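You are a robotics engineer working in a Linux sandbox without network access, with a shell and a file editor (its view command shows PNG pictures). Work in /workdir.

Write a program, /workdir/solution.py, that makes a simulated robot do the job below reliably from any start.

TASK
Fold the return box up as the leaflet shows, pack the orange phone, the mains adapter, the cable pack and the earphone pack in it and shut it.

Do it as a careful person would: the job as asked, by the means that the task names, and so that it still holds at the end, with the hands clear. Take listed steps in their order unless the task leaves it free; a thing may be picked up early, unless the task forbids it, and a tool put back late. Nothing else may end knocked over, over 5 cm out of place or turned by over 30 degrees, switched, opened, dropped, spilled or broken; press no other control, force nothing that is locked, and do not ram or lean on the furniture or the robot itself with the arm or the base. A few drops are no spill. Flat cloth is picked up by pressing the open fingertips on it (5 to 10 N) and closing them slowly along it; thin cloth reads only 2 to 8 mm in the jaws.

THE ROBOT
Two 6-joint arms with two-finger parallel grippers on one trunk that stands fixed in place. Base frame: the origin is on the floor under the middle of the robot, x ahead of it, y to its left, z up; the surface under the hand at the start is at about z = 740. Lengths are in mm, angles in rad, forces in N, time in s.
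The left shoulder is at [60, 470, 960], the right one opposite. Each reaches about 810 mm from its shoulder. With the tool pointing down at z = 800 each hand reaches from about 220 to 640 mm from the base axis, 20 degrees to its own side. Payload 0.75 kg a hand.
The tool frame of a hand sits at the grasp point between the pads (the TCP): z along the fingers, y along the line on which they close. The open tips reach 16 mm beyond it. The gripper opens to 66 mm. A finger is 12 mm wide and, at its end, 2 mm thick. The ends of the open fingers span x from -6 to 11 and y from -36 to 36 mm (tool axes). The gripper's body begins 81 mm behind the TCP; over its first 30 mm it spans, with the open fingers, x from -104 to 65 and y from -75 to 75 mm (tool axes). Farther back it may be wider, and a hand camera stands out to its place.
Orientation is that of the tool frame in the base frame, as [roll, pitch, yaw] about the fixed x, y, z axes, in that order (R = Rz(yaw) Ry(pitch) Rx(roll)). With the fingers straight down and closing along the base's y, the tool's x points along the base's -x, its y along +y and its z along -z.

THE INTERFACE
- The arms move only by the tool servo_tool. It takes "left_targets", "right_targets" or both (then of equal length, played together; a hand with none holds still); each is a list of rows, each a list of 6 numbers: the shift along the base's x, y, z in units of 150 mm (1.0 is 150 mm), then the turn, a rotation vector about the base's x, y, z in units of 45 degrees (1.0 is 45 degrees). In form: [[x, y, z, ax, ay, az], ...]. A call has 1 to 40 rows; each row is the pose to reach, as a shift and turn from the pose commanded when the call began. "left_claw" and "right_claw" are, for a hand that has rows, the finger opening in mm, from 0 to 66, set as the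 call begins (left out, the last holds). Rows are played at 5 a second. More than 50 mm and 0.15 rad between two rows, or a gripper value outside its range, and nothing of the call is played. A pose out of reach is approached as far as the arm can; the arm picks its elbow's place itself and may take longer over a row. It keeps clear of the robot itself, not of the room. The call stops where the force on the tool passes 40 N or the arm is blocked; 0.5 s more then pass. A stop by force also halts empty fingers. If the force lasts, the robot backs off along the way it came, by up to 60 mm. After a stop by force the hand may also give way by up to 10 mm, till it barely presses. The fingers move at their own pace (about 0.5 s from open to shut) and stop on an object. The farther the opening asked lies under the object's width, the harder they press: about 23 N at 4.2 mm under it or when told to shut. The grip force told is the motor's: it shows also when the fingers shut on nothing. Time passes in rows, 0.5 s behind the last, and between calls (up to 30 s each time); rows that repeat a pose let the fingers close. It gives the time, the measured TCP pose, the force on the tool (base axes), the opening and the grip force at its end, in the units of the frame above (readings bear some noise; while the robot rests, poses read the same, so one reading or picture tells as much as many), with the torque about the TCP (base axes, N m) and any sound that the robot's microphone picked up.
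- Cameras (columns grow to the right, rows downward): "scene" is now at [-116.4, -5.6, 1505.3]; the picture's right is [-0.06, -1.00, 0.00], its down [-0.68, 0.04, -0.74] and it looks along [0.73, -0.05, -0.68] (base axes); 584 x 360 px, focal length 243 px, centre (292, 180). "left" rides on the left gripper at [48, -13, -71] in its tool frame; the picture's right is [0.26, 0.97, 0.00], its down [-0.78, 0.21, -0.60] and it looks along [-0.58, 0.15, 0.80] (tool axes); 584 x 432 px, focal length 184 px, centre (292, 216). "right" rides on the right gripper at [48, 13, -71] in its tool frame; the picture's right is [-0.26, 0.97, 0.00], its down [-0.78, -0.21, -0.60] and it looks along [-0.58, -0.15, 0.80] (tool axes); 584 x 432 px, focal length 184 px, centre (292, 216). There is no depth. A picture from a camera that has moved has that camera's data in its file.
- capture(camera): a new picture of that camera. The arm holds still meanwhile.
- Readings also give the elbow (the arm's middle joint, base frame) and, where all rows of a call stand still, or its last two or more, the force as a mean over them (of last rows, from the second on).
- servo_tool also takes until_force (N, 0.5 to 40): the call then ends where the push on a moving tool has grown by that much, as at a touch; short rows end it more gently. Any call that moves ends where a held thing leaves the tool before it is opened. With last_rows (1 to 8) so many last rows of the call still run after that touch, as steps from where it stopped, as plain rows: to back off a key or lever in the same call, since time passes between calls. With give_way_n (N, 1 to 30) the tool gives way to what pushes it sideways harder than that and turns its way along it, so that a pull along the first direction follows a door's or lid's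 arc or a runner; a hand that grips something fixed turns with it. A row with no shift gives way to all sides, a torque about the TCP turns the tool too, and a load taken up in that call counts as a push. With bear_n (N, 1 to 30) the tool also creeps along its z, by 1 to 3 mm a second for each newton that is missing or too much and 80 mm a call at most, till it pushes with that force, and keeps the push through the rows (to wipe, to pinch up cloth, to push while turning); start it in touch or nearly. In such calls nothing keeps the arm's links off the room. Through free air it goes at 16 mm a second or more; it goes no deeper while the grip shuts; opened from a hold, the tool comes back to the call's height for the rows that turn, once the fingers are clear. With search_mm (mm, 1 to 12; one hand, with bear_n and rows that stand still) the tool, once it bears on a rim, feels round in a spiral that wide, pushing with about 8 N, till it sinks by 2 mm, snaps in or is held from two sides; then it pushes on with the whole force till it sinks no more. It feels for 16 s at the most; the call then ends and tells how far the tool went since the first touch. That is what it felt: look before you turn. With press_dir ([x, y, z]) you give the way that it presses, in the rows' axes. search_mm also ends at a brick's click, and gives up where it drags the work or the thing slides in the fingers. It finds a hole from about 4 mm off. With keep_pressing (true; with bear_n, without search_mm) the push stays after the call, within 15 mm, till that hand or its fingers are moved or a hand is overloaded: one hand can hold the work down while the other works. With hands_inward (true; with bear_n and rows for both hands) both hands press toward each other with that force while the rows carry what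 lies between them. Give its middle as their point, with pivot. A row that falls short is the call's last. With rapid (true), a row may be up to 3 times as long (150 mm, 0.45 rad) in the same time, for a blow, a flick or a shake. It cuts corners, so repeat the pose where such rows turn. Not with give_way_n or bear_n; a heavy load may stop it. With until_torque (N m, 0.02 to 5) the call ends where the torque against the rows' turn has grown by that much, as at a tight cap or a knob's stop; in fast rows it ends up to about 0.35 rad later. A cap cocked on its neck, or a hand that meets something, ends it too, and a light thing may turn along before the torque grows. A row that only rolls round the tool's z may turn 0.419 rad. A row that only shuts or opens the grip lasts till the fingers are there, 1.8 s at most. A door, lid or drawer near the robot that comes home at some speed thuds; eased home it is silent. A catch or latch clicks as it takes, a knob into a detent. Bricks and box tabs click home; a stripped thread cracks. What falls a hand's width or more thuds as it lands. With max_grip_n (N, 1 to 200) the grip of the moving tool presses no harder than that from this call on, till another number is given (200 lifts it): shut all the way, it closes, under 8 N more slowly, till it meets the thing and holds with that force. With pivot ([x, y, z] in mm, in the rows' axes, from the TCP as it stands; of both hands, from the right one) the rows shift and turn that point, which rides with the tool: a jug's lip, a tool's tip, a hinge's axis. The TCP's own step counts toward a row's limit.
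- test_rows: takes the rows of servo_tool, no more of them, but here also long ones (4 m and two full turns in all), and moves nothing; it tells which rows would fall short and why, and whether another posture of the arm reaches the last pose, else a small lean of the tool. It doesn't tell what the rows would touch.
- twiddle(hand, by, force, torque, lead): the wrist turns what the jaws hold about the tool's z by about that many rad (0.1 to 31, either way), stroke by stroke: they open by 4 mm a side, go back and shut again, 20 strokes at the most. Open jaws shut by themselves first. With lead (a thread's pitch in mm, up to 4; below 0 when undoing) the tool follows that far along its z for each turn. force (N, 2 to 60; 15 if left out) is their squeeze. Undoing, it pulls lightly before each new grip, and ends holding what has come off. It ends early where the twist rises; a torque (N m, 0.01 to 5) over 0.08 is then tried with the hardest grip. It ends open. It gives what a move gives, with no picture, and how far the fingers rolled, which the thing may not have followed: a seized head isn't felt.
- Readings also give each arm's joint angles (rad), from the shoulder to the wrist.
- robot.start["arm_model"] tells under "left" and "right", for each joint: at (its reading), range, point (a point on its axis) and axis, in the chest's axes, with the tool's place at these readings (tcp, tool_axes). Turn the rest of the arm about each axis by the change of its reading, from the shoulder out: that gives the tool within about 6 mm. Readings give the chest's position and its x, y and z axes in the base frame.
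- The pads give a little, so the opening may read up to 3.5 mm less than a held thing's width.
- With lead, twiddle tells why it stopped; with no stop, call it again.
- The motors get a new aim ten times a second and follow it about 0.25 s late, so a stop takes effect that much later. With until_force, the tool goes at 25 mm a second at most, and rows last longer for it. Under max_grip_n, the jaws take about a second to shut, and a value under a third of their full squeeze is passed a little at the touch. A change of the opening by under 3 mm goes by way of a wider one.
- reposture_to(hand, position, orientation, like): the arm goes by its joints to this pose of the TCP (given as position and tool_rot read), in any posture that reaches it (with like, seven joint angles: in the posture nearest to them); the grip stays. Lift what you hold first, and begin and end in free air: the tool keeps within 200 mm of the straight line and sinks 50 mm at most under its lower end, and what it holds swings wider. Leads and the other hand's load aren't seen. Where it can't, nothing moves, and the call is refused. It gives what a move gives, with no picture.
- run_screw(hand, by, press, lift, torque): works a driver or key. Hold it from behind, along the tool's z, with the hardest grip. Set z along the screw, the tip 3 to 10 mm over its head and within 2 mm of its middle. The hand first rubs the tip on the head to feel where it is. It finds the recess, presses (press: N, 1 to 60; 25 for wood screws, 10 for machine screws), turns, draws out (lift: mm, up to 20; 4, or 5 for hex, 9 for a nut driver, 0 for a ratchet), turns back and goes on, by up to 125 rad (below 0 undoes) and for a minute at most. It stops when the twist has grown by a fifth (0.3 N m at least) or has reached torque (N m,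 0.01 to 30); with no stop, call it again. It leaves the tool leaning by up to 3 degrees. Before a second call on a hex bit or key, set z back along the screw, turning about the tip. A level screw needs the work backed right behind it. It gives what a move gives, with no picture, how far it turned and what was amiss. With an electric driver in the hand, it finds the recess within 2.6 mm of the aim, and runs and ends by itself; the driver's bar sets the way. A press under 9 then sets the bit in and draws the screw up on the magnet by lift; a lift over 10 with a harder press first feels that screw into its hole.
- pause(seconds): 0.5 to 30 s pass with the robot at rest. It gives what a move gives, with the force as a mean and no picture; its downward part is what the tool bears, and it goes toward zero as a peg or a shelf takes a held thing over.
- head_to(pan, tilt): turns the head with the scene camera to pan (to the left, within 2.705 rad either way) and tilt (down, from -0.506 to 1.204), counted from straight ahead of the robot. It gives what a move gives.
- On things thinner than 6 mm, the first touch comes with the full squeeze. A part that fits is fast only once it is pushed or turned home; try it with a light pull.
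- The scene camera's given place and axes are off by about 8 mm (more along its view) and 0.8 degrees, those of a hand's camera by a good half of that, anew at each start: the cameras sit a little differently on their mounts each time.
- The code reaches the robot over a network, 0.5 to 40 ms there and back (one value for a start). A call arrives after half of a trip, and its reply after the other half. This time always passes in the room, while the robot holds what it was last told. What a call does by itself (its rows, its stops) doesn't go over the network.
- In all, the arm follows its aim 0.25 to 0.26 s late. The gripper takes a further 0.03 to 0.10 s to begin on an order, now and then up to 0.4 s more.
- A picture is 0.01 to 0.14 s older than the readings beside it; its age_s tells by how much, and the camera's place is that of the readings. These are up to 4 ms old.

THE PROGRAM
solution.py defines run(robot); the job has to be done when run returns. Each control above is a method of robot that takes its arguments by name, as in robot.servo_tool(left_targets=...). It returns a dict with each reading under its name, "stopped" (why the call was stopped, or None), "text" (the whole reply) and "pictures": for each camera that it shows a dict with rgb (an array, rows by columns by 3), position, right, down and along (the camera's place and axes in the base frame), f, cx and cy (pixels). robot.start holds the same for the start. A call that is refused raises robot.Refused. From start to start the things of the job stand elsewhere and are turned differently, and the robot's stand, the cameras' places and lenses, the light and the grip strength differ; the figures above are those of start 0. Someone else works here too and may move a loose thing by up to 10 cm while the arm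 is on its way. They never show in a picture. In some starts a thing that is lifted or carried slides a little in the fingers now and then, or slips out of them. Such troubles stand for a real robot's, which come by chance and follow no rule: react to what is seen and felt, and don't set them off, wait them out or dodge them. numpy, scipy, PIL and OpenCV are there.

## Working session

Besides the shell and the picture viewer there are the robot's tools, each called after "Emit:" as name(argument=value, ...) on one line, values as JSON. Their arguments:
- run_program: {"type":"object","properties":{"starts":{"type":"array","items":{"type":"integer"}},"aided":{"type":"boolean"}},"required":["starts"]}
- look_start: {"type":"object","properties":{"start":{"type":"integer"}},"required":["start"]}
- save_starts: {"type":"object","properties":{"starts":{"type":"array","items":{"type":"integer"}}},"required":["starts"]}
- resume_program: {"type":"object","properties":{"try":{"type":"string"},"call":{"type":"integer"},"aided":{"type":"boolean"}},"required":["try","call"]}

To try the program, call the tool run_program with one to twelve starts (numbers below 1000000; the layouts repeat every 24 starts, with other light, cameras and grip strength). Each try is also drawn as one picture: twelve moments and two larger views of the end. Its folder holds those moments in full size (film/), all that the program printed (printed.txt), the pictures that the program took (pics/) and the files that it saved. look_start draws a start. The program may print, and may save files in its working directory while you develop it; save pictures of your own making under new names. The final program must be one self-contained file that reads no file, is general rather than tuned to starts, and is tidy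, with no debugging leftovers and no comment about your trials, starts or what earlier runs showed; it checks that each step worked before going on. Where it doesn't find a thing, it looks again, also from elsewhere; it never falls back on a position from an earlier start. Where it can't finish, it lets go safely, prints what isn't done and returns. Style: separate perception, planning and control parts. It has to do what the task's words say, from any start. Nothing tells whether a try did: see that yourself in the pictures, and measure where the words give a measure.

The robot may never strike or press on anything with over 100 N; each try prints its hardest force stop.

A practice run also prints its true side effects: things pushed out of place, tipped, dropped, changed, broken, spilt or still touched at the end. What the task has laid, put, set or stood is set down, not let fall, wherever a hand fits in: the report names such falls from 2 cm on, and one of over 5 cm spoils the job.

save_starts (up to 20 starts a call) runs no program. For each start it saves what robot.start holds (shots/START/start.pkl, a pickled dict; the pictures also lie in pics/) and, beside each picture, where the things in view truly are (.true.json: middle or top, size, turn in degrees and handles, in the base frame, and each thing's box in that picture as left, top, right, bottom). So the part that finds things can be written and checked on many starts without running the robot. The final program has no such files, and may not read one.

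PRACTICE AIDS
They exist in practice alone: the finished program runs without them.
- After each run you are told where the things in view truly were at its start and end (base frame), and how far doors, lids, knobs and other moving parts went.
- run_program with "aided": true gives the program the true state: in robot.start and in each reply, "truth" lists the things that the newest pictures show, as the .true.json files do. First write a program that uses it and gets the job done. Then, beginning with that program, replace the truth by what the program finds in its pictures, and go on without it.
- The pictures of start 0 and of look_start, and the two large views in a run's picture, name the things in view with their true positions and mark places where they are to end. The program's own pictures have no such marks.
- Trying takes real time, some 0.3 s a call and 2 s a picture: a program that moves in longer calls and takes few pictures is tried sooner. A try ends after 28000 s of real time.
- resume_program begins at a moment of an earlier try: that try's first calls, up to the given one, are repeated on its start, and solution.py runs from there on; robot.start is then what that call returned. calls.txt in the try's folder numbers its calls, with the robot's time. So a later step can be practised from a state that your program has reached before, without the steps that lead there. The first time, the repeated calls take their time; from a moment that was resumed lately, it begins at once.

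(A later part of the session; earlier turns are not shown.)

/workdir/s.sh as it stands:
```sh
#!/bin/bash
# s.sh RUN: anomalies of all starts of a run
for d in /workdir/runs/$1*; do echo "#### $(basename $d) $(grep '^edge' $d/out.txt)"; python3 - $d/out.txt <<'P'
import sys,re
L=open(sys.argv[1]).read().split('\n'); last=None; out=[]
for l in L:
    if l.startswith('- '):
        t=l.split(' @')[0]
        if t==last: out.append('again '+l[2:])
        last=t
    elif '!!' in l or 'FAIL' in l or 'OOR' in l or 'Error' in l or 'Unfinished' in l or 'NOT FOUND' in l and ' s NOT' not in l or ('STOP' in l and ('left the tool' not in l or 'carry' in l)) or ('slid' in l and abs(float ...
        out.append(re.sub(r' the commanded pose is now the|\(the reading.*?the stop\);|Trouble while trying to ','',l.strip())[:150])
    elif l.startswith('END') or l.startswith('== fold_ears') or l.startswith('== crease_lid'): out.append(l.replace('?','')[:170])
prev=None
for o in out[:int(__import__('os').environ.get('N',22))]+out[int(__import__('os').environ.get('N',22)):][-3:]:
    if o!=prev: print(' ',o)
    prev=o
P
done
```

```bash
cd /workdir && ls && wc -l src/*.py && N=12 ./s.sh 090 2>&1 | head -150
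```

```text
a.txt
b.txt
boxposes.pkl
build.py
cal.pkl
cal1.py
cal2.py
dev_solution.py
dry.py
ed.py
final.py
ident.py
ident2.py
ident3.py
ident4.py
items.pkl
last.sh
lg.py
lt.py
o.sh
old_solution.py
pics
pv.py
ra.py
rp.py
runs
s.sh
shots
show.py
solution.py
src
src_old
src_old2
start0
t1.py
t10.py
t11.py
t12.py
t13.py
t14.py
t2.py
t3.py
t4.py
t5.py
t6.py
t7.py
t8.py
t9.py
tcal.py
tcv.py
tf.py
tflex.py
ti0.py
ti1.py
ti2.py
ti3.py
ti4.py
ti5.py
ti6.py
ti7.py
tq.py
tr.py
ts.py
tv.py
v
   101 src/blank.py
    23 src/clash.py
   229 src/ctl.py
    32 src/dev.py
    42 src/devjob.py
    79 src/devrun.py
    27 src/exp1.py
    98 src/eyes.py
   348 src/folder.py
   148 src/hands.py
   179 src/job.py
   164 src/kin.py
   157 src/layout.py
    53 src/model0.py
    33 src/opt.py
   104 src/packer.py
   233 src/plan.py
    22 src/plot.py
    24 src/rec.py
   471 src/see.py
   183 src/things.py
  2750 total
#### 090_start148 edge 245 home 412.0 lid 402.0
  == fold_ears call 240 clock 366 [431 -7 174.9] NS84 NFE85 NBE90 FS85 FFE86 FBE90
  == crease_lid call 528 clock 771 [409 129 180.2] FW89 WT86 IW94 flap67 NS89 NFE90 NBE90 nw101 FS89 FFE90 FBE90 fw100
  again pack the cable pack @618
  END [380 5 180.0] FW89 WT83 IW96 BW87 lid92 flap88 NS89 NFE90 NBE89 nw100 FS89 FFE90 FBE89 fw100
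  END ora[ 29. -17.  10.] mai[-57. -22.  12.] cab[37. 44. 12.] ear[-45.  36.  10.]
#### 090_start149 edge 252 home 418.0 lid 406.0
  == fold_ears call 250 clock 393 [434 -4 175.0] NS85 NFE86 NBE89 FS84 FFE87 FBE91
  == crease_lid call 566 clock 850 [413 130 180.9] FW89 WT84 IW96 flap69 NS89 NFE90 NBE89 nw101 FS89 FFE90 FBE90 fw100
  END [378 3 181.2] FW89 WT84 IW95 BW88 lid94 flap86 NS90 NFE90 NBE89 nw100 FS90 FFE90 FBE89 fw100
  END ora[ 28. -18.  10.] mai[-55. -20.  12.] cab[47. 43. 12.] ear[-38.  37.  10.]
#### 090_start150 edge 220 home 402.0 lid 402.0
  == fold_ears call 252 clock 383 [413 4 178.0] NS85 NFE85 NBE89 FS84 FFE86 FBE91
  == crease_lid call 514 clock 761 [411 136 180.7] FW89 WT85 IW94 flap71 NS89 NFE90 NBE89 nw101 FS89 FFE90 FBE90 fw100
  END [371 9 181.6] FW89 WT84 IW95 BW88 lid93 flap87 NS89 NFE90 NBE89 nw100 FS89 FFE90 FBE89 fw100
  END ora[ 29. -17.  10.] mai[-57. -20.  12.] cab[40. 45. 12.] ear[-35.  36.  10.]
#### 090_start151 edge 213 home 402.0 lid 402.0
  again make room for the blank @42
  == fold_ears call 304 clock 457 [414 -7 181.3] NS85 NFE86 NBE89 FS85 FFE88 FBE90
  == crease_lid call 589 clock 871 [402 129 184.8] FW90 WT82 IW98 flap67 NS89 NFE90 NBE89 nw101 FS89 FFE90 FBE89 fw101
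  again pack the mains adapter @715
  item mains r NOT FOUND
  !! pack the mains adapter: the mains adapter is not where it was
  again pack the mains adapter @723
  item mains r NOT FOUND
  !! pack the mains adapter: the mains adapter is not where it was
  again pack the mains adapter @731
  !! pack the mains adapter: the mains adapter is not where it was
  END [383 1 181.7] FW90 WT82 IW97 BW88 lid94 flap85 NS90 NFE90 NBE90 nw100 FS90 FFE90 FBE90 fw100
  END ora[ 28. -16.  10.] mai[-53. -20.  12.] cab[44. 44. 12.] ear[-37.  38.  10.]
#### 090_start152 edge 246 home 412.0 lid 402.0
  again make room for the blank @42
  again make room for the blank @57
  == fold_ears call 303 clock 455 [427 -7 174.7] NS85 NFE85 NBE89 FS73 FFE86 FBE91
  !393 STOP stopped in row 1 (left hand): the force on the tool passed its limit at 40 N (the readings fold_front>roll_front
  !! lock the front wall: stopped in row 1 (left hand): the force on the tool passed its limit at 40 N  measured one
  again lock the front wall @401
  477s 292/0.31 FAIL e1,34,-0.0 FW51?:55~20 WT30?:42~6 IW-1:50~28
  again lock the front wall @477
  491l 66/0.24 FAIL e-4,-0,-0.2 FW42:101 FBE91:91~3 fold_front
  !! lock the front wall: the box is not where it was
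  again lock the front wall @499
  514l 50/0.42 FAIL e-3,-1,-0.3 fold_front
  job.Unfinished: could not lock the front wall
  END [430 -40 173.0] FW41 WT30 IW-1 NS84 NFE89 NBE89 FS74 FFE89 FBE91
  END ora[ -10. -353.    6.] mai[ 159. -319.   10.] cab[-106.  328.    8.] ear[-214.  226.    8.]
#### 090_start153 edge 256 home 422.0 lid 410.0
  again make room for the blank @42
  again lay the blank straight @72
  == fold_ears call 321 clock 469 [425 5 359.8] NS84 NFE84 NBE89 FS84 FFE87 FBE91
  !406 STOP stopped in row 1 (right hand): the force on the tool passed its limit at 46 N (the reading fold_front>roll_front
  !! lock the front wall: stopped in row 1 (right hand): the force on the tool passed its limit at 46 N  measured one
  again lock the front wall @414
  !458 STOP stopped in row 1 (right hand): the force on the tool passed its limit at 40 N (the reading fold_front>roll_front
  !! lock the front wall: stopped in row 1 (right hand): the force on the tool passed its limit at 40 N  measured one
  again lock the front wall @466
  !505 STOP stopped in row 1 (right hand): the force on the tool passed its limit at 40 N (the reading fold_front>roll_front
  !! lock the front wall: stopped in row 1 (right hand): the force on the tool passed its limit at 40 N  measured one
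  again lock the front wall @513
  job.Unfinished: could not lock the front wall
  END [435 118 3.3] FW23 WT56 IW5 NS84 NFE88 NBE88 FS84 FFE92 FBE90
  END ora[-160.  247.    6.] mai[123. 273.  10.] cab[-186. -506.    8.] ear[ 142. -487.    8.]
#### 090_start154 edge 248 home 430.0 lid 402.0
  again lay the blank straight @59
  !! fold up the far side: a finger came down on something
  again fold up the far side @257
  == fold_ears call 478 clock 692 [432 4 176.6] NS85 NFE84 NBE92 FS84 FFE86 FBE89
  == crease_lid call 771 clock 1110 [398 138 184.2] FW89 WT85 IW94 flap69 NS89 NFE90 NBE91 nw101 FS89 FFE90 FBE89 fw101
  item mains r NOT FOUND
  item mains r NOT FOUND [0.43]
  !! pack the mains adapter: the mains adapter is not where it was
  again pack the mains adapter @888
  item mains r NOT FOUND [0.54]
  item mains r NOT FOUND [0.47, 0.53, 0.36]
  !! pack the mains adapter: the mains adapter is not where it was
  job.Unfinished: could not pack the mains adapter
  END [371 9 257.9] FW89 WT84 IW96 BW40 lid6 flap68 NS89 NFE90 NBE91 nw101 FS89 FFE90 FBE89 fw101
  END ora[ 32. -18.  10.] mai[-304. -143.   10.] cab[42. 43. 12.] ear[-43.  37.  10.]
#### 090_start155 edge 242 home 408.0 lid 402.0
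  == fold_ears call 236 clock 367 [423 -10 178.6] NS85 NFE85 NBE89 FS84 FFE86 FBE91
  !331 STOP stopped in row 2 (right hand): the force on the tool passed its limit at 40 N (the reading fold_front>seat_tabs
  !! lock the front wall: stopped in row 2 (right hand): the force on the tool passed its limit at 40 N  measured one
  again lock the front wall @339
  again lock the front wall @372
  !393 STOP stopped in row 12 (left hand): the force on the tool passed its limit at 43 N (the reading fold_front>seat_tabs
  !! lock the front wall: stopped in row 12 (left hand): the force on the tool passed its limit at 43 N  measured one
  again lock the front wall @401
  END [427 -4 176.8] FW47 WT56 IW66 NS90 NFE87 NBE88 FS90 FFE90 FBE90
  END ora[-134. -317.    6.] mai[ 104. -316.   10.] cab[-242.  318.    8.] ear[ 64. 376.   8.]
#### 090_start156 edge 254 home 420.0 lid 408.0
  again lay the blank straight @44
  == fold_ears call 250 clock 378 [425 5 178.2] NS85 NFE85 NBE88 FS85 FFE86 FBE91
  == crease_lid call 515 clock 754 [409 131 181.5] FW90 WT83 IW96 flap69 NS89 NFE90 NBE88 nw101 FS89 FFE90 FBE90 fw101
  END [372 6 180.8] FW90 WT83 IW96 BW87 lid91 flap88 NS89 NFE90 NBE89 nw100 FS89 FFE90 FBE90 fw100
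  END ora[ 31. -17.  10.] mai[-55. -21.  12.] cab[38. 44. 12.] ear[-39.  37.  10.]
#### 090_start157 edge 247 home 414.0 lid 402.0
  again lay the blank straight @59
  == fold_ears call 289 clock 442 [428 -11 181.0] NS85 NFE86 NBE89 FS85 FFE86 FBE91
  == crease_lid call 576 clock 858 [406 127 182.9] FW90 WT82 IW98 flap68 NS89 NFE90 NBE89 nw101 FS89 FFE90 FBE91 fw101
  again pack the cable pack @666
  again pack the mains adapter @715
  END [380 1 180.4] FW90 WT82 IW97 BW87 lid92 flap88 NS89 NFE90 NBE89 nw100 FS89 FFE90 FBE89 fw100
  END ora[ 27. -14.  10.] mai[-57. -21.  12.] cab[47. 45. 12.] ear[-50.  38.  10.]
#### 090_start161 edge 248 home 414.0 lid 402.0
  16r 65/0.02 FAIL e-1,4,-0.2
  18r 35/0.23 FAIL e-1,4,-0.3
  20r 42/0.14 FAIL e-1,4,-0.3
  22r 50/0.00 FAIL e-1,4,-0.3
  24r 66/0.32 FAIL e-1,4,-0.3
  118r 52/0.19 FAIL e1,3,-0.4 see_edge
  !! fold up the far side: the box is not where it was
  again fold up the far side @126
  141r 54/0.30 FAIL e3,3,-0.4 see_edge
  !! fold up the far side: the box is not where it was
  again fold up the far side @149
  163r 33/0.21 FAIL e5,3,0.0 see_edge
  job.Unfinished: could not fold up the far side
  END [421 -14 181.2] NS84 NFE-12 NBE-12
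  END ora[ -46. -399.    6.] mai[ -94. -297.   10.] cab[-238.  349.    8.] ear[103. 387.   8.]
#### 090_start166 edge 250 home 416.0 lid 404.0
  again make room for the blank @42
  !! fold up the far side: a finger came down on something
  again fold up the far side @200
  == fold_ears call 366 clock 546 [416 -5 180.1] NS84 NFE85 NBE89 FS85 FFE86 FBE90
  == crease_lid call 629 clock 932 [408 131 181.6] FW89 WT84 IW95 flap70 NS89 NFE90 NBE89 nw101 FS89 FFE90 FBE90 fw101
  again pack the earphone pack @702
  END [374 10 181.5] FW89 WT83 IW96 BW88 lid93 flap86 NS90 NFE90 NBE89 nw100 FS90 FFE90 FBE89 fw100
  END ora[ 26. -16.  10.] mai[-55. -21.  12.] cab[42. 44. 12.] ear[-46.  38.  10.]
```

```bash
cd /workdir && cat src/job.py
```

```text
from eyes import *
from folder import *
from packer import *


class Unfinished(Exception):
    """The job cannot go on."""


class Job:
    """The steps in the leaflet's order. Each is checked in the pictures and tried again if it did not take."""

    def __init__(self, robot):
        self.arms = Arms(robot)
        self.eyes = Eyes(robot, self.arms)
        self.hands = Hands(self.arms, self.eyes)
        self.packer = Packer(self.hands)
        self.box, self.folder, self.layout = self.eyes.box, None, None
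        self.packed = []

    def review(self):
        """With the hands out of the way, look the box over."""
        self.hands.park()
        if not self.eyes.find_box(5.0):
            raise Unfinished("the box is not in sight")

    def step(self, task, done, work, tries=4, needed=True):
        """Work till done(n) holds; it may ask for less after n tries."""
        for count in range(tries + 1):
            if done(count):
                return
            if count < tries:
                try:
                    work()
                    self.review()
                except Trouble as trouble:
                    print(f"Trouble while trying to {task}: {trouble}")
                    self.box.mistrust()
                    self.hands.withdraw()
                    self.review()
        if needed:
            raise Unfinished(f"could not {task}")

    def lies_at(self, place, count):
        miss = difference(place, self.box.place)
        return np.linalg.norm(miss[:2]) < 7 + 3 * count and np.degrees(abs(miss[5])) < 3 + 1.5 * count

    def short(self, names, angle):
        return [name for name in names if self.box.angles[name] < angle or not self.box.knows([name])]

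    def stands(self, names, angle, slack=3.0):
        return lambda count: not self.short(names, angle - slack * count)

    def find_loose_items(self):
        self.eyes.read_table()
        missing = self.eyes.find_items([name for name in ITEMS if name not in self.packed])
        if missing:
            print("Not in sight:", ", ".join(missing))

    def get_ready(self):
        """Find the blank, and let each hand's camera learn its arm's errors from it."""
        self.hands.park()
        if not self.eyes.find_blank():
            raise Unfinished("the blank is not in sight")
        for hand in HANDS:
            for pose in survey_poses(hand, apply(self.box.place, [0, 61, 0])):
                self.arms.go({hand: pose}, rest=2)
                self.eyes.look(hand, 0.0)
            self.arms.go({hand: PARKING[hand]})
        self.review()
        self.find_loose_items()
        self.folder = Folder(self.hands)
        self.layout = Layout(self.eyes.table, self.box, self.eyes.items)

    def make_room(self):
        def in_the_way():
            area = self.layout.work_area()
            return [name for name, pose in self.eyes.items.items() if (footprint(item_corners(name, pose)) & area).any()]

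        def is_clear(count):
            if count:
                self.find_loose_items()
            return not in_the_way()

        self.step("make room for the blank", is_clear,
                  lambda: self.packer.set_aside(in_the_way()[0], self.layout.work_area()), 7, needed=False)

    def place_blank(self):
        self.step("lay the blank straight", lambda count: self.lies_at(self.layout.home, count),
                  lambda: self.folder.drag_blank(self.layout.home), needed=False)

    def keep_blank(self, slack=4):
        if not self.lies_at(self.layout.home, slack):
            self.place_blank()

    def place_box(self, place):
        self.step("slide the box", lambda count: self.lies_at(place, count), lambda: self.folder.slide_box(place), 3, needed=False)

    def fold_sides(self):
        def work():
            self.keep_blank(2)
            self.folder.fold_side(side)

        for side in SIDES:
            self.step(f"fold up the {side} side", self.stands([f"{side} side"], 83), work, 5)

    def fold_ears(self):
        front, back = ([f"{side} {end} ear" for side in SIDES] for end in ("front", "back"))
        self.keep_blank()
        self.step("fold in the back ears", self.stands(back, 84), lambda: self.folder.fold_back_ears(self.short(back, 84)))
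        self.step("fold in the front ears", self.stands(front, 72), lambda: self.folder.fold_front_ears(self.short(front, 72)))

    def fold_front(self):
        self.keep_blank()
        self.step("lock the front wall", lambda count: self.folder.clicks() and not self.short(["front wall"], 80),
                  self.folder.fold_front, 4)
        for name, angle in LOCKED.items():
            self.box.expect(name, angle, FIRM / 2)

    def crease_lid(self):
        self.place_box(self.layout.lid)
        for side in SIDES:
            self.step(f"crease the {side} wing", self.stands([f"{side} wing"], 91, 1.5), lambda: self.folder.crease_wing(side), 5)
        self.step("crease the flap", self.stands(["flap"], 58), self.folder.crease_flap, 5)

    def raise_back(self):
        ears = [f"{side} back ear" for side in SIDES]
        self.place_box(self.layout.closing)
        self.step("square the back ears", self.stands(ears, 89, 2.0), lambda: self.folder.fold_back_ears(self.short(ears, 89)), 2, False)
        self.step("raise the back wall", self.stands(["back wall"], 34, 2.0), self.folder.raise_back)

    def pack_item(self, name):
        def is_in(count):
            self.find_loose_items()
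            return name in self.eyes.items and lies_inside(name, self.eyes.items[name], self.box.place, count / 2)

        def work():
            if name not in self.eyes.items:
                raise Trouble(f"the {name} is not in sight")
            pose = self.eyes.items[name]
            hand = nearer_hand(pose)
            if packing_grip(name, pose, hand, self.arms[hand].chain):
                self.packer.pack(name, hand)
            else:
                self.packer.set_aside(name, box_footprint([self.box.place], self.box.angles, 50.0))

        self.step(f"pack the {name}", is_in, work, 6)
        self.packed.append(name)

    def pack(self):
        self.place_box(self.layout.packing)
        for name in SLOTS:
            self.pack_item(name)
        self.eyes.items.clear()
        self.place_box(self.layout.closing)

    def shut(self):
        def work():
            self.folder.shut()
            self.review()
            self.folder.inspect_lid()

        self.step("shut the box", lambda count: self.box.knows(["back wall", "lid"]) and self.folder.lid_slope() > 175, work)

    STAGES = ("get_ready", "make_room", "place_blank", "fold_sides", "fold_ears", "fold_front", "crease_lid",
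              "raise_back", "pack", "shut")


def run(robot):
    job, stages = Job(robot), list(Job.STAGES)
    try:
        while stages:
            getattr(job, stages[0])()
            stages.pop(0)
    except Exception as reason:
        job.hands.withdraw()
        print(f"Stopped: {reason}. Not done: {', '.join(stages).replace('_', ' ')}.")
    else:
        print("The box is folded, packed and shut.")
```

```bash
cd /workdir && cat src/folder.py
```

```text
from hands import *


class Folder:
    """Folds the blank and shuts the box. The front hand is the one on the side of the front wall."""

    def __init__(self, hands):
        self.hands, self.arms, self.box = hands, hands.arms, hands.box
        self.front, self.back = HANDS[::int(self.box.mirror)]
        self.tops = {}

    def angles(self, names):
        return [self.box.angles[name] for name in names]

    def top_for(self, name, usual, want, most):
        """How far to bend a crease: the usual angle first, and then as much more as it fell short."""
        if name in self.tops and self.box.angles[name] > want / 2:
            usual = max(usual, min(self.tops[name] + (want - self.box.angles[name]) / CREASE_KEEPS, most))
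        self.tops[name] = usual
        return usual

    def drag_blank(self, goal):
        """Both hands press on the flat blank and slide it."""
        hands = self.hands
        holds = {self.front: hold_stance(0, -108, (0, -25), 8), self.back: hold_stance(0, 160, (0, 20), 8)}
        hands.travel({h: s.but(25 * UP) for h, s in holds.items()})
        hands.look(self.front)
        hands.land(holds)
        hands.play({h: [s.but(push=s.push / 2), s] for h, s in holds.items()})
        paths = {h: [hands.pose(h, s, place) for place in slide_path(self.box.place, goal, 6.0)] for h, s in holds.items()}
        push = {h: holds[h].push + 7 * unit(path[-1][:3, 3] - self.arms[h].goal[:3, 3]) * [1, 1, 0] for h, path in paths.items()}
        self.box.moved_to(goal, 10.0)
        self.arms.follow(paths, push=push)
        for hand in HANDS:
            self.arms[hand].settle()

    def prise(self, hand, edge, top, grip):
        """One finger comes down beside an edge; as the fingers close, its pad takes hold and lifts the edge.

        A run of panels buckles under the squeeze. It is lifted briskly, so that it does so at the crease nearer the base.
        """
        hands, arm, flat = self.hands, self.arms[hand], np.zeros(len(top))
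        hands.land({hand: edge.stance(flat, gap=5.0)}, depth=14.0)
        hands.nudge(hand, [-edge.outward * min(k, 8) for k in range(2, 18, 2)], 0, max_grip_n=grip)
        shift = (hands.tip(hand) - edge.corner(flat)) * [1, 1, 0]
        rows, stride = [s.but(shift) for s in edge.prise(top, grip, arm.opening)], len(top)
        for name, angle in zip(edge.names, top):
            self.box.expect(name, 0.3 * angle, 20.0 if angle == max(top) else 5.0)
        hands.stance[hand] = rows[0]
        hands.work(hand, rows[:8])
        hands.work(hand, rows[:7:-stride][::-1], 4 * stride)
        hands.nudge(hand, np.zeros((8 + 2 * stride, 3)))
        hands.set_fingers(hand, WIDE, 2, max_grip_n=200)
        hands.go({hand: edge.stance(np.array(top) * 0.6, gap=14.0).but(15 * UP)}, 10.0)

    def see_edge(self, hand, edge):
        """Look at an edge's panels, from ever farther off till their angles are clear."""
        beside = edge.stance(np.zeros(len(edge.names)), gap=14.0).but(20 * UP)
        for distance in (45.0, 90.0, 140.0):
            self.hands.travel({hand: beside.back(distance)}, 50.0)
            self.hands.look(hand)
            if self.box.knows(edge.names):
                return
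        raise Trouble(f"the {edge.names[-1]} is not seen clearly")

    def lift_edge(self, hand, edge, top, height, grip):
        """Prise at an edge till it stands this high off the table."""
        for count in range(7):
            if count:
                self.prise(hand, edge, top, grip)
            self.see_edge(hand, edge)
            if edge.corner(self.angles(edge.names))[2] > height:
                return
        raise Trouble(f"the {edge.names[-1]} does not lift")

    def fold_edge(self, hand, edge, top, ramp=RAMP):
        """Lift a panel by its free edge, and bend it far enough over for the crease to take a set."""
        hands, (name,) = self.hands, edge.names
        self.lift_edge(hand, edge, [34.0], 6.0, 10.0)
        rest = self.box.angles[name]
        rows = edge.sweep([[rest], [top]], ramp)
        hands.travel({hand: edge.stance([rest], 10.0, 8.0)}, 20.0 if rest < 25 else 60.0, 6.0)
        self.box.expect(name, rest_after(top - 10), 20.0)
        for ear in carried_by(name)[1:]:
            self.box.expect(ear, -14.0, 8.0)
        hands.play({hand: [rows[0].but(edge.outward * 3, push=-2 * UP)] + rows}, rest=3)
        self.arms.wait(4)
        back = int(0.5 * len(rows) * top / (top - rest)) + 2
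        hands.play({hand: [s.but(push=(0, 0, 0), opening=rows[-1].opening) for s in rows[::-1][1:back]]}, touch=[hand])
        hands.rise([hand], 85.0)
        hands.look(hand)

    def fold_side(self, side):
        name = f"{side} side"
        if side == "near":
            self.hands.hold(self.back, hold_stance(-45, 32, (0, 42)))
            self.fold_edge(self.front, Edge([name], 8 * EY, (0, -25)), self.top_for(name, 151, 86, 170))
        else:
            self.hands.hold(self.front, hold_stance(40, 15, (0, -35)))
            self.fold_edge(self.back, Edge([name], 45 * EY, (0, 36)), self.top_for(name, 165, 88, 180))

    def swing_ear(self, hand, name, top):
        def swing():
            return ear_swing(name, self.box.angles[PANELS[name].parent] + 2, self.box.angles[name], top)

        hands = self.hands
        hands.approach(hand, swing()[0], 55.0)
        rows = swing()
        hands.go({hand: rows[0]}, 12.0)
        self.box.expect(name, rest_after(top - 5), 20.0)
        self.box.expect(PANELS[name].parent, self.box.angles[PANELS[name].parent] - 3, 4.0)
        hands.work(hand, rows, 3)
        self.arms.wait(4)
        hands.play({hand: rows[-2:-11:-1]}, touch=[hand])
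        hands.rise([hand], 85.0)
        hands.look(hand)

    def fold_front_ears(self, names):
        self.hands.hold(self.back, hold_stance(0, 105, (0, 25)), 16.0)
        for name in names:
            self.swing_ear(self.front, name, self.top_for(name, 146, 85, 165))
        for side in SIDES:
            self.square_side(side)

    def square_side(self, side):
        """Working the ears has pulled the side outward; leaning out, it would hold them too high."""
        hands, hand, rows = self.hands, self.front, side_push(side)
        hands.travel({hand: rows[0]})
        hands.work(hand, rows[1:] + rows[-1:] * 4, 9)
        hands.play({hand: rows[::-1]})
        self.box.expect(f"{side} side", 85.0, 4.0)
        hands.rise([hand], 85.0)
        hands.look(hand)

    def fold_back_ears(self, names):
        """They must stand square, or the back wall jams on their tips."""
        if self.box.angles["front wall"] > 60:
            self.grip_wall()
        else:
            self.hands.hold(self.front, hold_stance(0, -108, (0, -25)), 16.0)
        for name in names:
            self.swing_ear(self.back, name, self.top_for(name, 164, 93, 172))
        if not self.hands.holder:
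            self.let_wall_go()

    def raise_front(self):
        hands, hand, edge = self.hands, self.front, Edge(FRONT, 0 * EY, (8, 0))
        self.lift_edge(hand, edge, [0.0, 34.0, 20.0], 3.0, 7.5)
        rows = plough(edge, 110.0, 78.0, 108.0)
        hands.travel({hand: rows[0].but(22 * UP)}, 25.0)
        hands.land({hand: rows[0]})
        for name, angle, spread in zip(FRONT, [50.0] + self.angles(FRONT[1:]), (20.0, 5.0, 4.0)):
            self.box.expect(name, angle, spread)
        hands.work(hand, rows)
        self.arms.wait(3)
        hands.play({hand: [s.but(push=(0, 0, 0)) for s in rows[:-12:-1]]}, touch=[hand])
        hands.go({hand: hands.stance[hand].but(-25 * EY + 20 * UP)})

    def roll_front(self):
        """Roll the inner wall over and draw it in against the ears."""
        hands, hand, rest = self.hands, self.front, self.angles(FRONT)
        rows = roll_over(rest) if sum(rest[1:]) < 75 else roll_again(rest[0])
        hands.travel({hand: rows[0].but(-9 * EY + 5 * UP)}, 110.0)
        for name, angle, spread in zip(FRONT, (55, 42, 50), (20, 5.9, 28)):
            self.box.expect(name, angle, spread)
        hands.guide(hand, rows, 9.0, 5.0)
        hands.guide(hand, reach_behind(rows[-1].tip[2]))
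        hands.work(hand, pinch_wall(), 1)

    def seat_tabs(self, grip):
        """The pinching fingers slide down and drag the tabs into their slots; shut, they then press on the wall's ridge."""
        hands, hand, arm = self.hands, self.front, self.arms[self.front]
        hands.set_fingers(hand, 0.0, max_grip_n=11)
        if arm.opening > 14:
            raise Trouble("the inner wall does not come in")
        light = arm.opening + (PADS_SHARE * arm.grip - grip) / GRIP_RATE
        hands.set_fingers(hand, light, 5, max_grip_n=200)
        x, y, top = hands.tip(hand)
        pinch = Stance((x, y + 4, 0), (0, 3), EX, opening=light)
        hands.play({hand: [pinch.but(max(top - 2 * k, 4) * UP, push=-min(k / 3, 2.8) * grip * UP) for k in range(1, 12)]})
        arm.settle()
        self.arms.follow({hand: []}, push={hand: -4 * UP}, rest=2)
        hands.set_fingers(hand, 24.0)
        hands.play({hand: [Stance((x, y + 4, z), (0, 0), EX, opening=24.0) for z in (8, 18, 32, 48, 65)]})
        self.press_ridge(0, y + 7)
        for along, inward in ((0, 4), (54, 7), (-54, 7)):
            if self.clicks() == 1 or not (self.clicks() or along):
                self.press_ridge(along, y + inward)

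    def press_ridge(self, x, y):
        presses = [(62, 0), (59, 0), (56, 0)] + [(52, force) for force in (4, 8, 12, 16, 20, 24, 24, 12)] + [(55, 0), (65, 0)]
        self.hands.go({self.front: Stance((x, y, 65), (0, 0), EX)}, rest=2)
        self.hands.play({self.front: [Stance((x, y, z), (0, 0), EX, push=-force * UP) for z, force in presses]})

    def clicks(self):
        return self.arms.heard.count("click")

    def fold_front(self):
        hands = self.hands
        hands.hold(self.back, hold_stance(0, 42, (0, 44)).but(opening=30.0), 21.0)
        for side in SIDES:
            if self.box.angles[f"{side} side"] < 80 and self.box.angles["front wall"] < 80:
                self.square_side(side)
        if self.box.angles["front wall"] < 40:
            self.raise_front()
        hands.travel({self.front: Stance((0, -150, 110), (8, -10), EX, opening=WIDE)})
        hands.look(self.front)
        if self.box.angles["front wall"] < 35 or not self.box.knows(FRONT[:1]):
            raise Trouble("the front wall is not seen to rise")
        if self.box.angles["front wall"] < 80:
            self.roll_front()
            self.seat_tabs(5.0)
        else:
            hands.travel({self.front: pinch_wall()[-1].but((0, -10, 8), opening=34.0)}, 110.0)
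            self.seat_tabs(6.5)
        if self.clicks():
            for name, angle in LOCKED.items():
                self.box.expect(name, angle, 8.0 if name == "front wall" else 2.0)

    def grip_wall(self):
        hands, hand = self.hands, self.front
        hands.approach(hand, wall_grip(), 50.0)
        hands.go({hand: wall_grip()}, 10.0)
        hands.play({hand: [wall_grip(0.0)]}, rest=3, touch=[hand])
        if not 3 < self.arms[hand].opening < 14:
            raise Trouble("the front wall is not in the grip")

    def let_wall_go(self):
        self.hands.set_fingers(self.front, wall_grip().opening)

    def slide_box(self, goal):
        self.grip_wall()
        path = [self.hands.pose(self.front, wall_grip(0.0), place) for place in slide_path(self.box.place, goal, 10.0)]
        self.box.moved_to(goal, 9.0)
        self.arms.follow({self.front: path}, touch=[self.front])
        self.let_wall_go()

    def crease_wing(self, side):
        name = f"{side} wing"
        if side == "near":
            self.hands.hold(self.back, hold_stance(-60, 220, (0, 42)))
            self.fold_edge(self.front, Edge([name], 0 * EY, (0, -30)), self.top_for(name, 175, 96, 182))
        else:
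            self.hands.hold(self.front, hold_stance(0, 172, (0, -43)))
            self.fold_edge(self.back, Edge([name], 28 * EY, (0, 40)), self.top_for(name, 167, 96, 182))

    def crease_flap(self):
        """The flap stays short of square: pressing on the front wall, it will keep the lid shut."""
        self.hands.hold(self.front, hold_stance(0, 172, (0, -43)))
        self.fold_edge(self.back, Edge(["flap"], 0 * EY, (10, 0), 24.0), self.top_for("flap", 122, 68, 135), 30.0)

    def lift_by_flap(self):
        hands, hand = self.hands, self.back
        back, flap = self.angles(["back wall", "flap"])
        hands.approach(hand, on_flap(back, flap, 30.0), 45.0)
        back, flap = self.angles(["back wall", "flap"])
        hands.go({hand: on_flap(back, flap, 30.0)}, 10.0)
        rows = [on_flap(b, f, 0.0, pull) for b, f, pull in blend([(back, flap, 0), (back + 4, flap - 2, 5), (50, flap - 9, 5)], 7.0)]
        hands.play({hand: rows[:1] * 3}, touch=[hand])
        self.box.expect("back wall", 14.0, 9.0)
        self.box.expect("lid", 1.0, 3.0)
        hands.work(hand, rows, 3)
        self.arms.wait(3)
        hands.play({hand: rows[-2:4:-1] + [on_flap(20, flap, 36.0)] * 3}, touch=[hand])
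        hands.go({hand: on_flap(20, flap, 36.0).but((0, -20, 45))})
        hands.look(hand)

    def raise_back(self):
        hands, hand = self.hands, self.back
        self.grip_wall()
        if self.box.angles["back wall"] < 9:
            self.lift_by_flap()
        if self.box.angles["back wall"] < 7:
            raise Trouble("the lid does not lift")
        rows = push_lid([(6, 0), (20, 20), (92, 20)])
        hands.travel({hand: rows[0].but(60 * EY)}, 150.0 + 2 * max(0.0, self.box.angles["back wall"] - 20))
        self.box.expect("back wall", 44.0, 14.0)
        self.box.expect("lid", 7.0, 5.0)
        hands.work(hand, rows, 2)
        self.arms.wait(4)
        hands.play({hand: rows[:4:-1]}, touch=[hand])
        hands.go({hand: rows[5].but(60 * EY)})
        self.let_wall_go()

    def bring_lid(self):
        """The back hand pushes the lid over, while the front one keeps the box from sliding."""
        hands, front, back = self.hands, self.front, self.back
        hands.approach(front, backstop(-1).but(-15 * EY), 60.0, 120.0)
        wall, lid = self.angles(["back wall", "lid"])
        rows = tip_lid(wall, lid)
        hands.go({front: backstop(-1).but(-8 * EY)}, 12.0)
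        hands.go({front: backstop(-1)}, 5.0)
        hands.travel({back: rows[0].but(60 * EY)}, 240.0)
        hands.work(back, rows, 3)
        self.box.expect("back wall", 89.0, 2.0)
        self.box.expect("lid", 62.0, 8.0)

    def tuck_flap(self):
        """The front hand takes over the lid, bends the flap in and lowers it behind the front wall."""
        hands, front, back = self.hands, self.front, self.back
        hands.go({front: backstop(-1).but((0, -60, 10))})
        hands.travel({front: astride_corner(62, self.box.angles["flap"], 5.0).but((0, -35, 25))}, 135.0)
        hands.look(front)
        lid, flap = self.angles(["lid", "flap"])
        over = astride_corner(lid - 1, flap, 5.0)
        hands.rise([front], over.tip[2] + 22)
        hands.go({front: over.but(22 * UP)}, 15.0)
        hands.go({front: over}, 8.0, touch=[front])
        hands.go({back: hands.stance[back].but((0, 70, 10))})
        hands.travel({back: backstop(1).but(12 * EY)}, 70.0)
        hands.go({back: backstop(1).but(-1 * EY)}, 5.0, touch=[back])
        self.box.expect("lid", lid - 3, 4.0)
        self.box.expect("flap", flap + 2, 4.0)
        hands.look(front, 4.0)
        for lid, bend in ((64, flap + 5), (64, 90), (64, 104), (64, 117), (68, 117), (72, 117), (76, 116), (79, 114)):
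            hands.play({front: [astride_corner(lid, bend, push=3.0)]}, touch=[front])
        hands.play({front: lower_lid()}, touch=[front])
        self.arms.wait(6)

    def press_lid(self):
        hands, hand = self.hands, self.front
        press = Stance((0, -45, 51), (0, -25), EY, opening=WIDE, lowest=True)
        hands.travel({self.back: backstop(1).but(4 * EY)}, 120.0)
        hands.travel({hand: press.but(60 * UP)}, 120.0)
        hands.go({hand: press}, 6.0, touch=[hand])
        hands.play({hand: [press.but(push=-8 * UP)]}, rest=2)
        self.arms.wait(4)

    def lid_slope(self):
        return sum(self.angles(["back wall", "lid"]))

    def shut(self):
        """A lid that stays nearly down has its flap in, and only needs pressing."""
        try:
            if self.lid_slope() < 160:
                self.bring_lid()
                self.tuck_flap()
            else:
                self.press_lid()
            self.hands.go({self.back: backstop(1).but(25 * EY)})
            self.hands.rise(HANDS, 150.0)
        finally:
            self.box.expect("back wall", 75.0, 14.0)
            self.box.expect("lid", 70.0, 22.0)
            self.box.expect("flap", 80.0, 5.5)

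    def inspect_lid(self):
        self.hands.approach(self.front, backstop(-1).but(-25 * EY), 60.0, 120.0)
```

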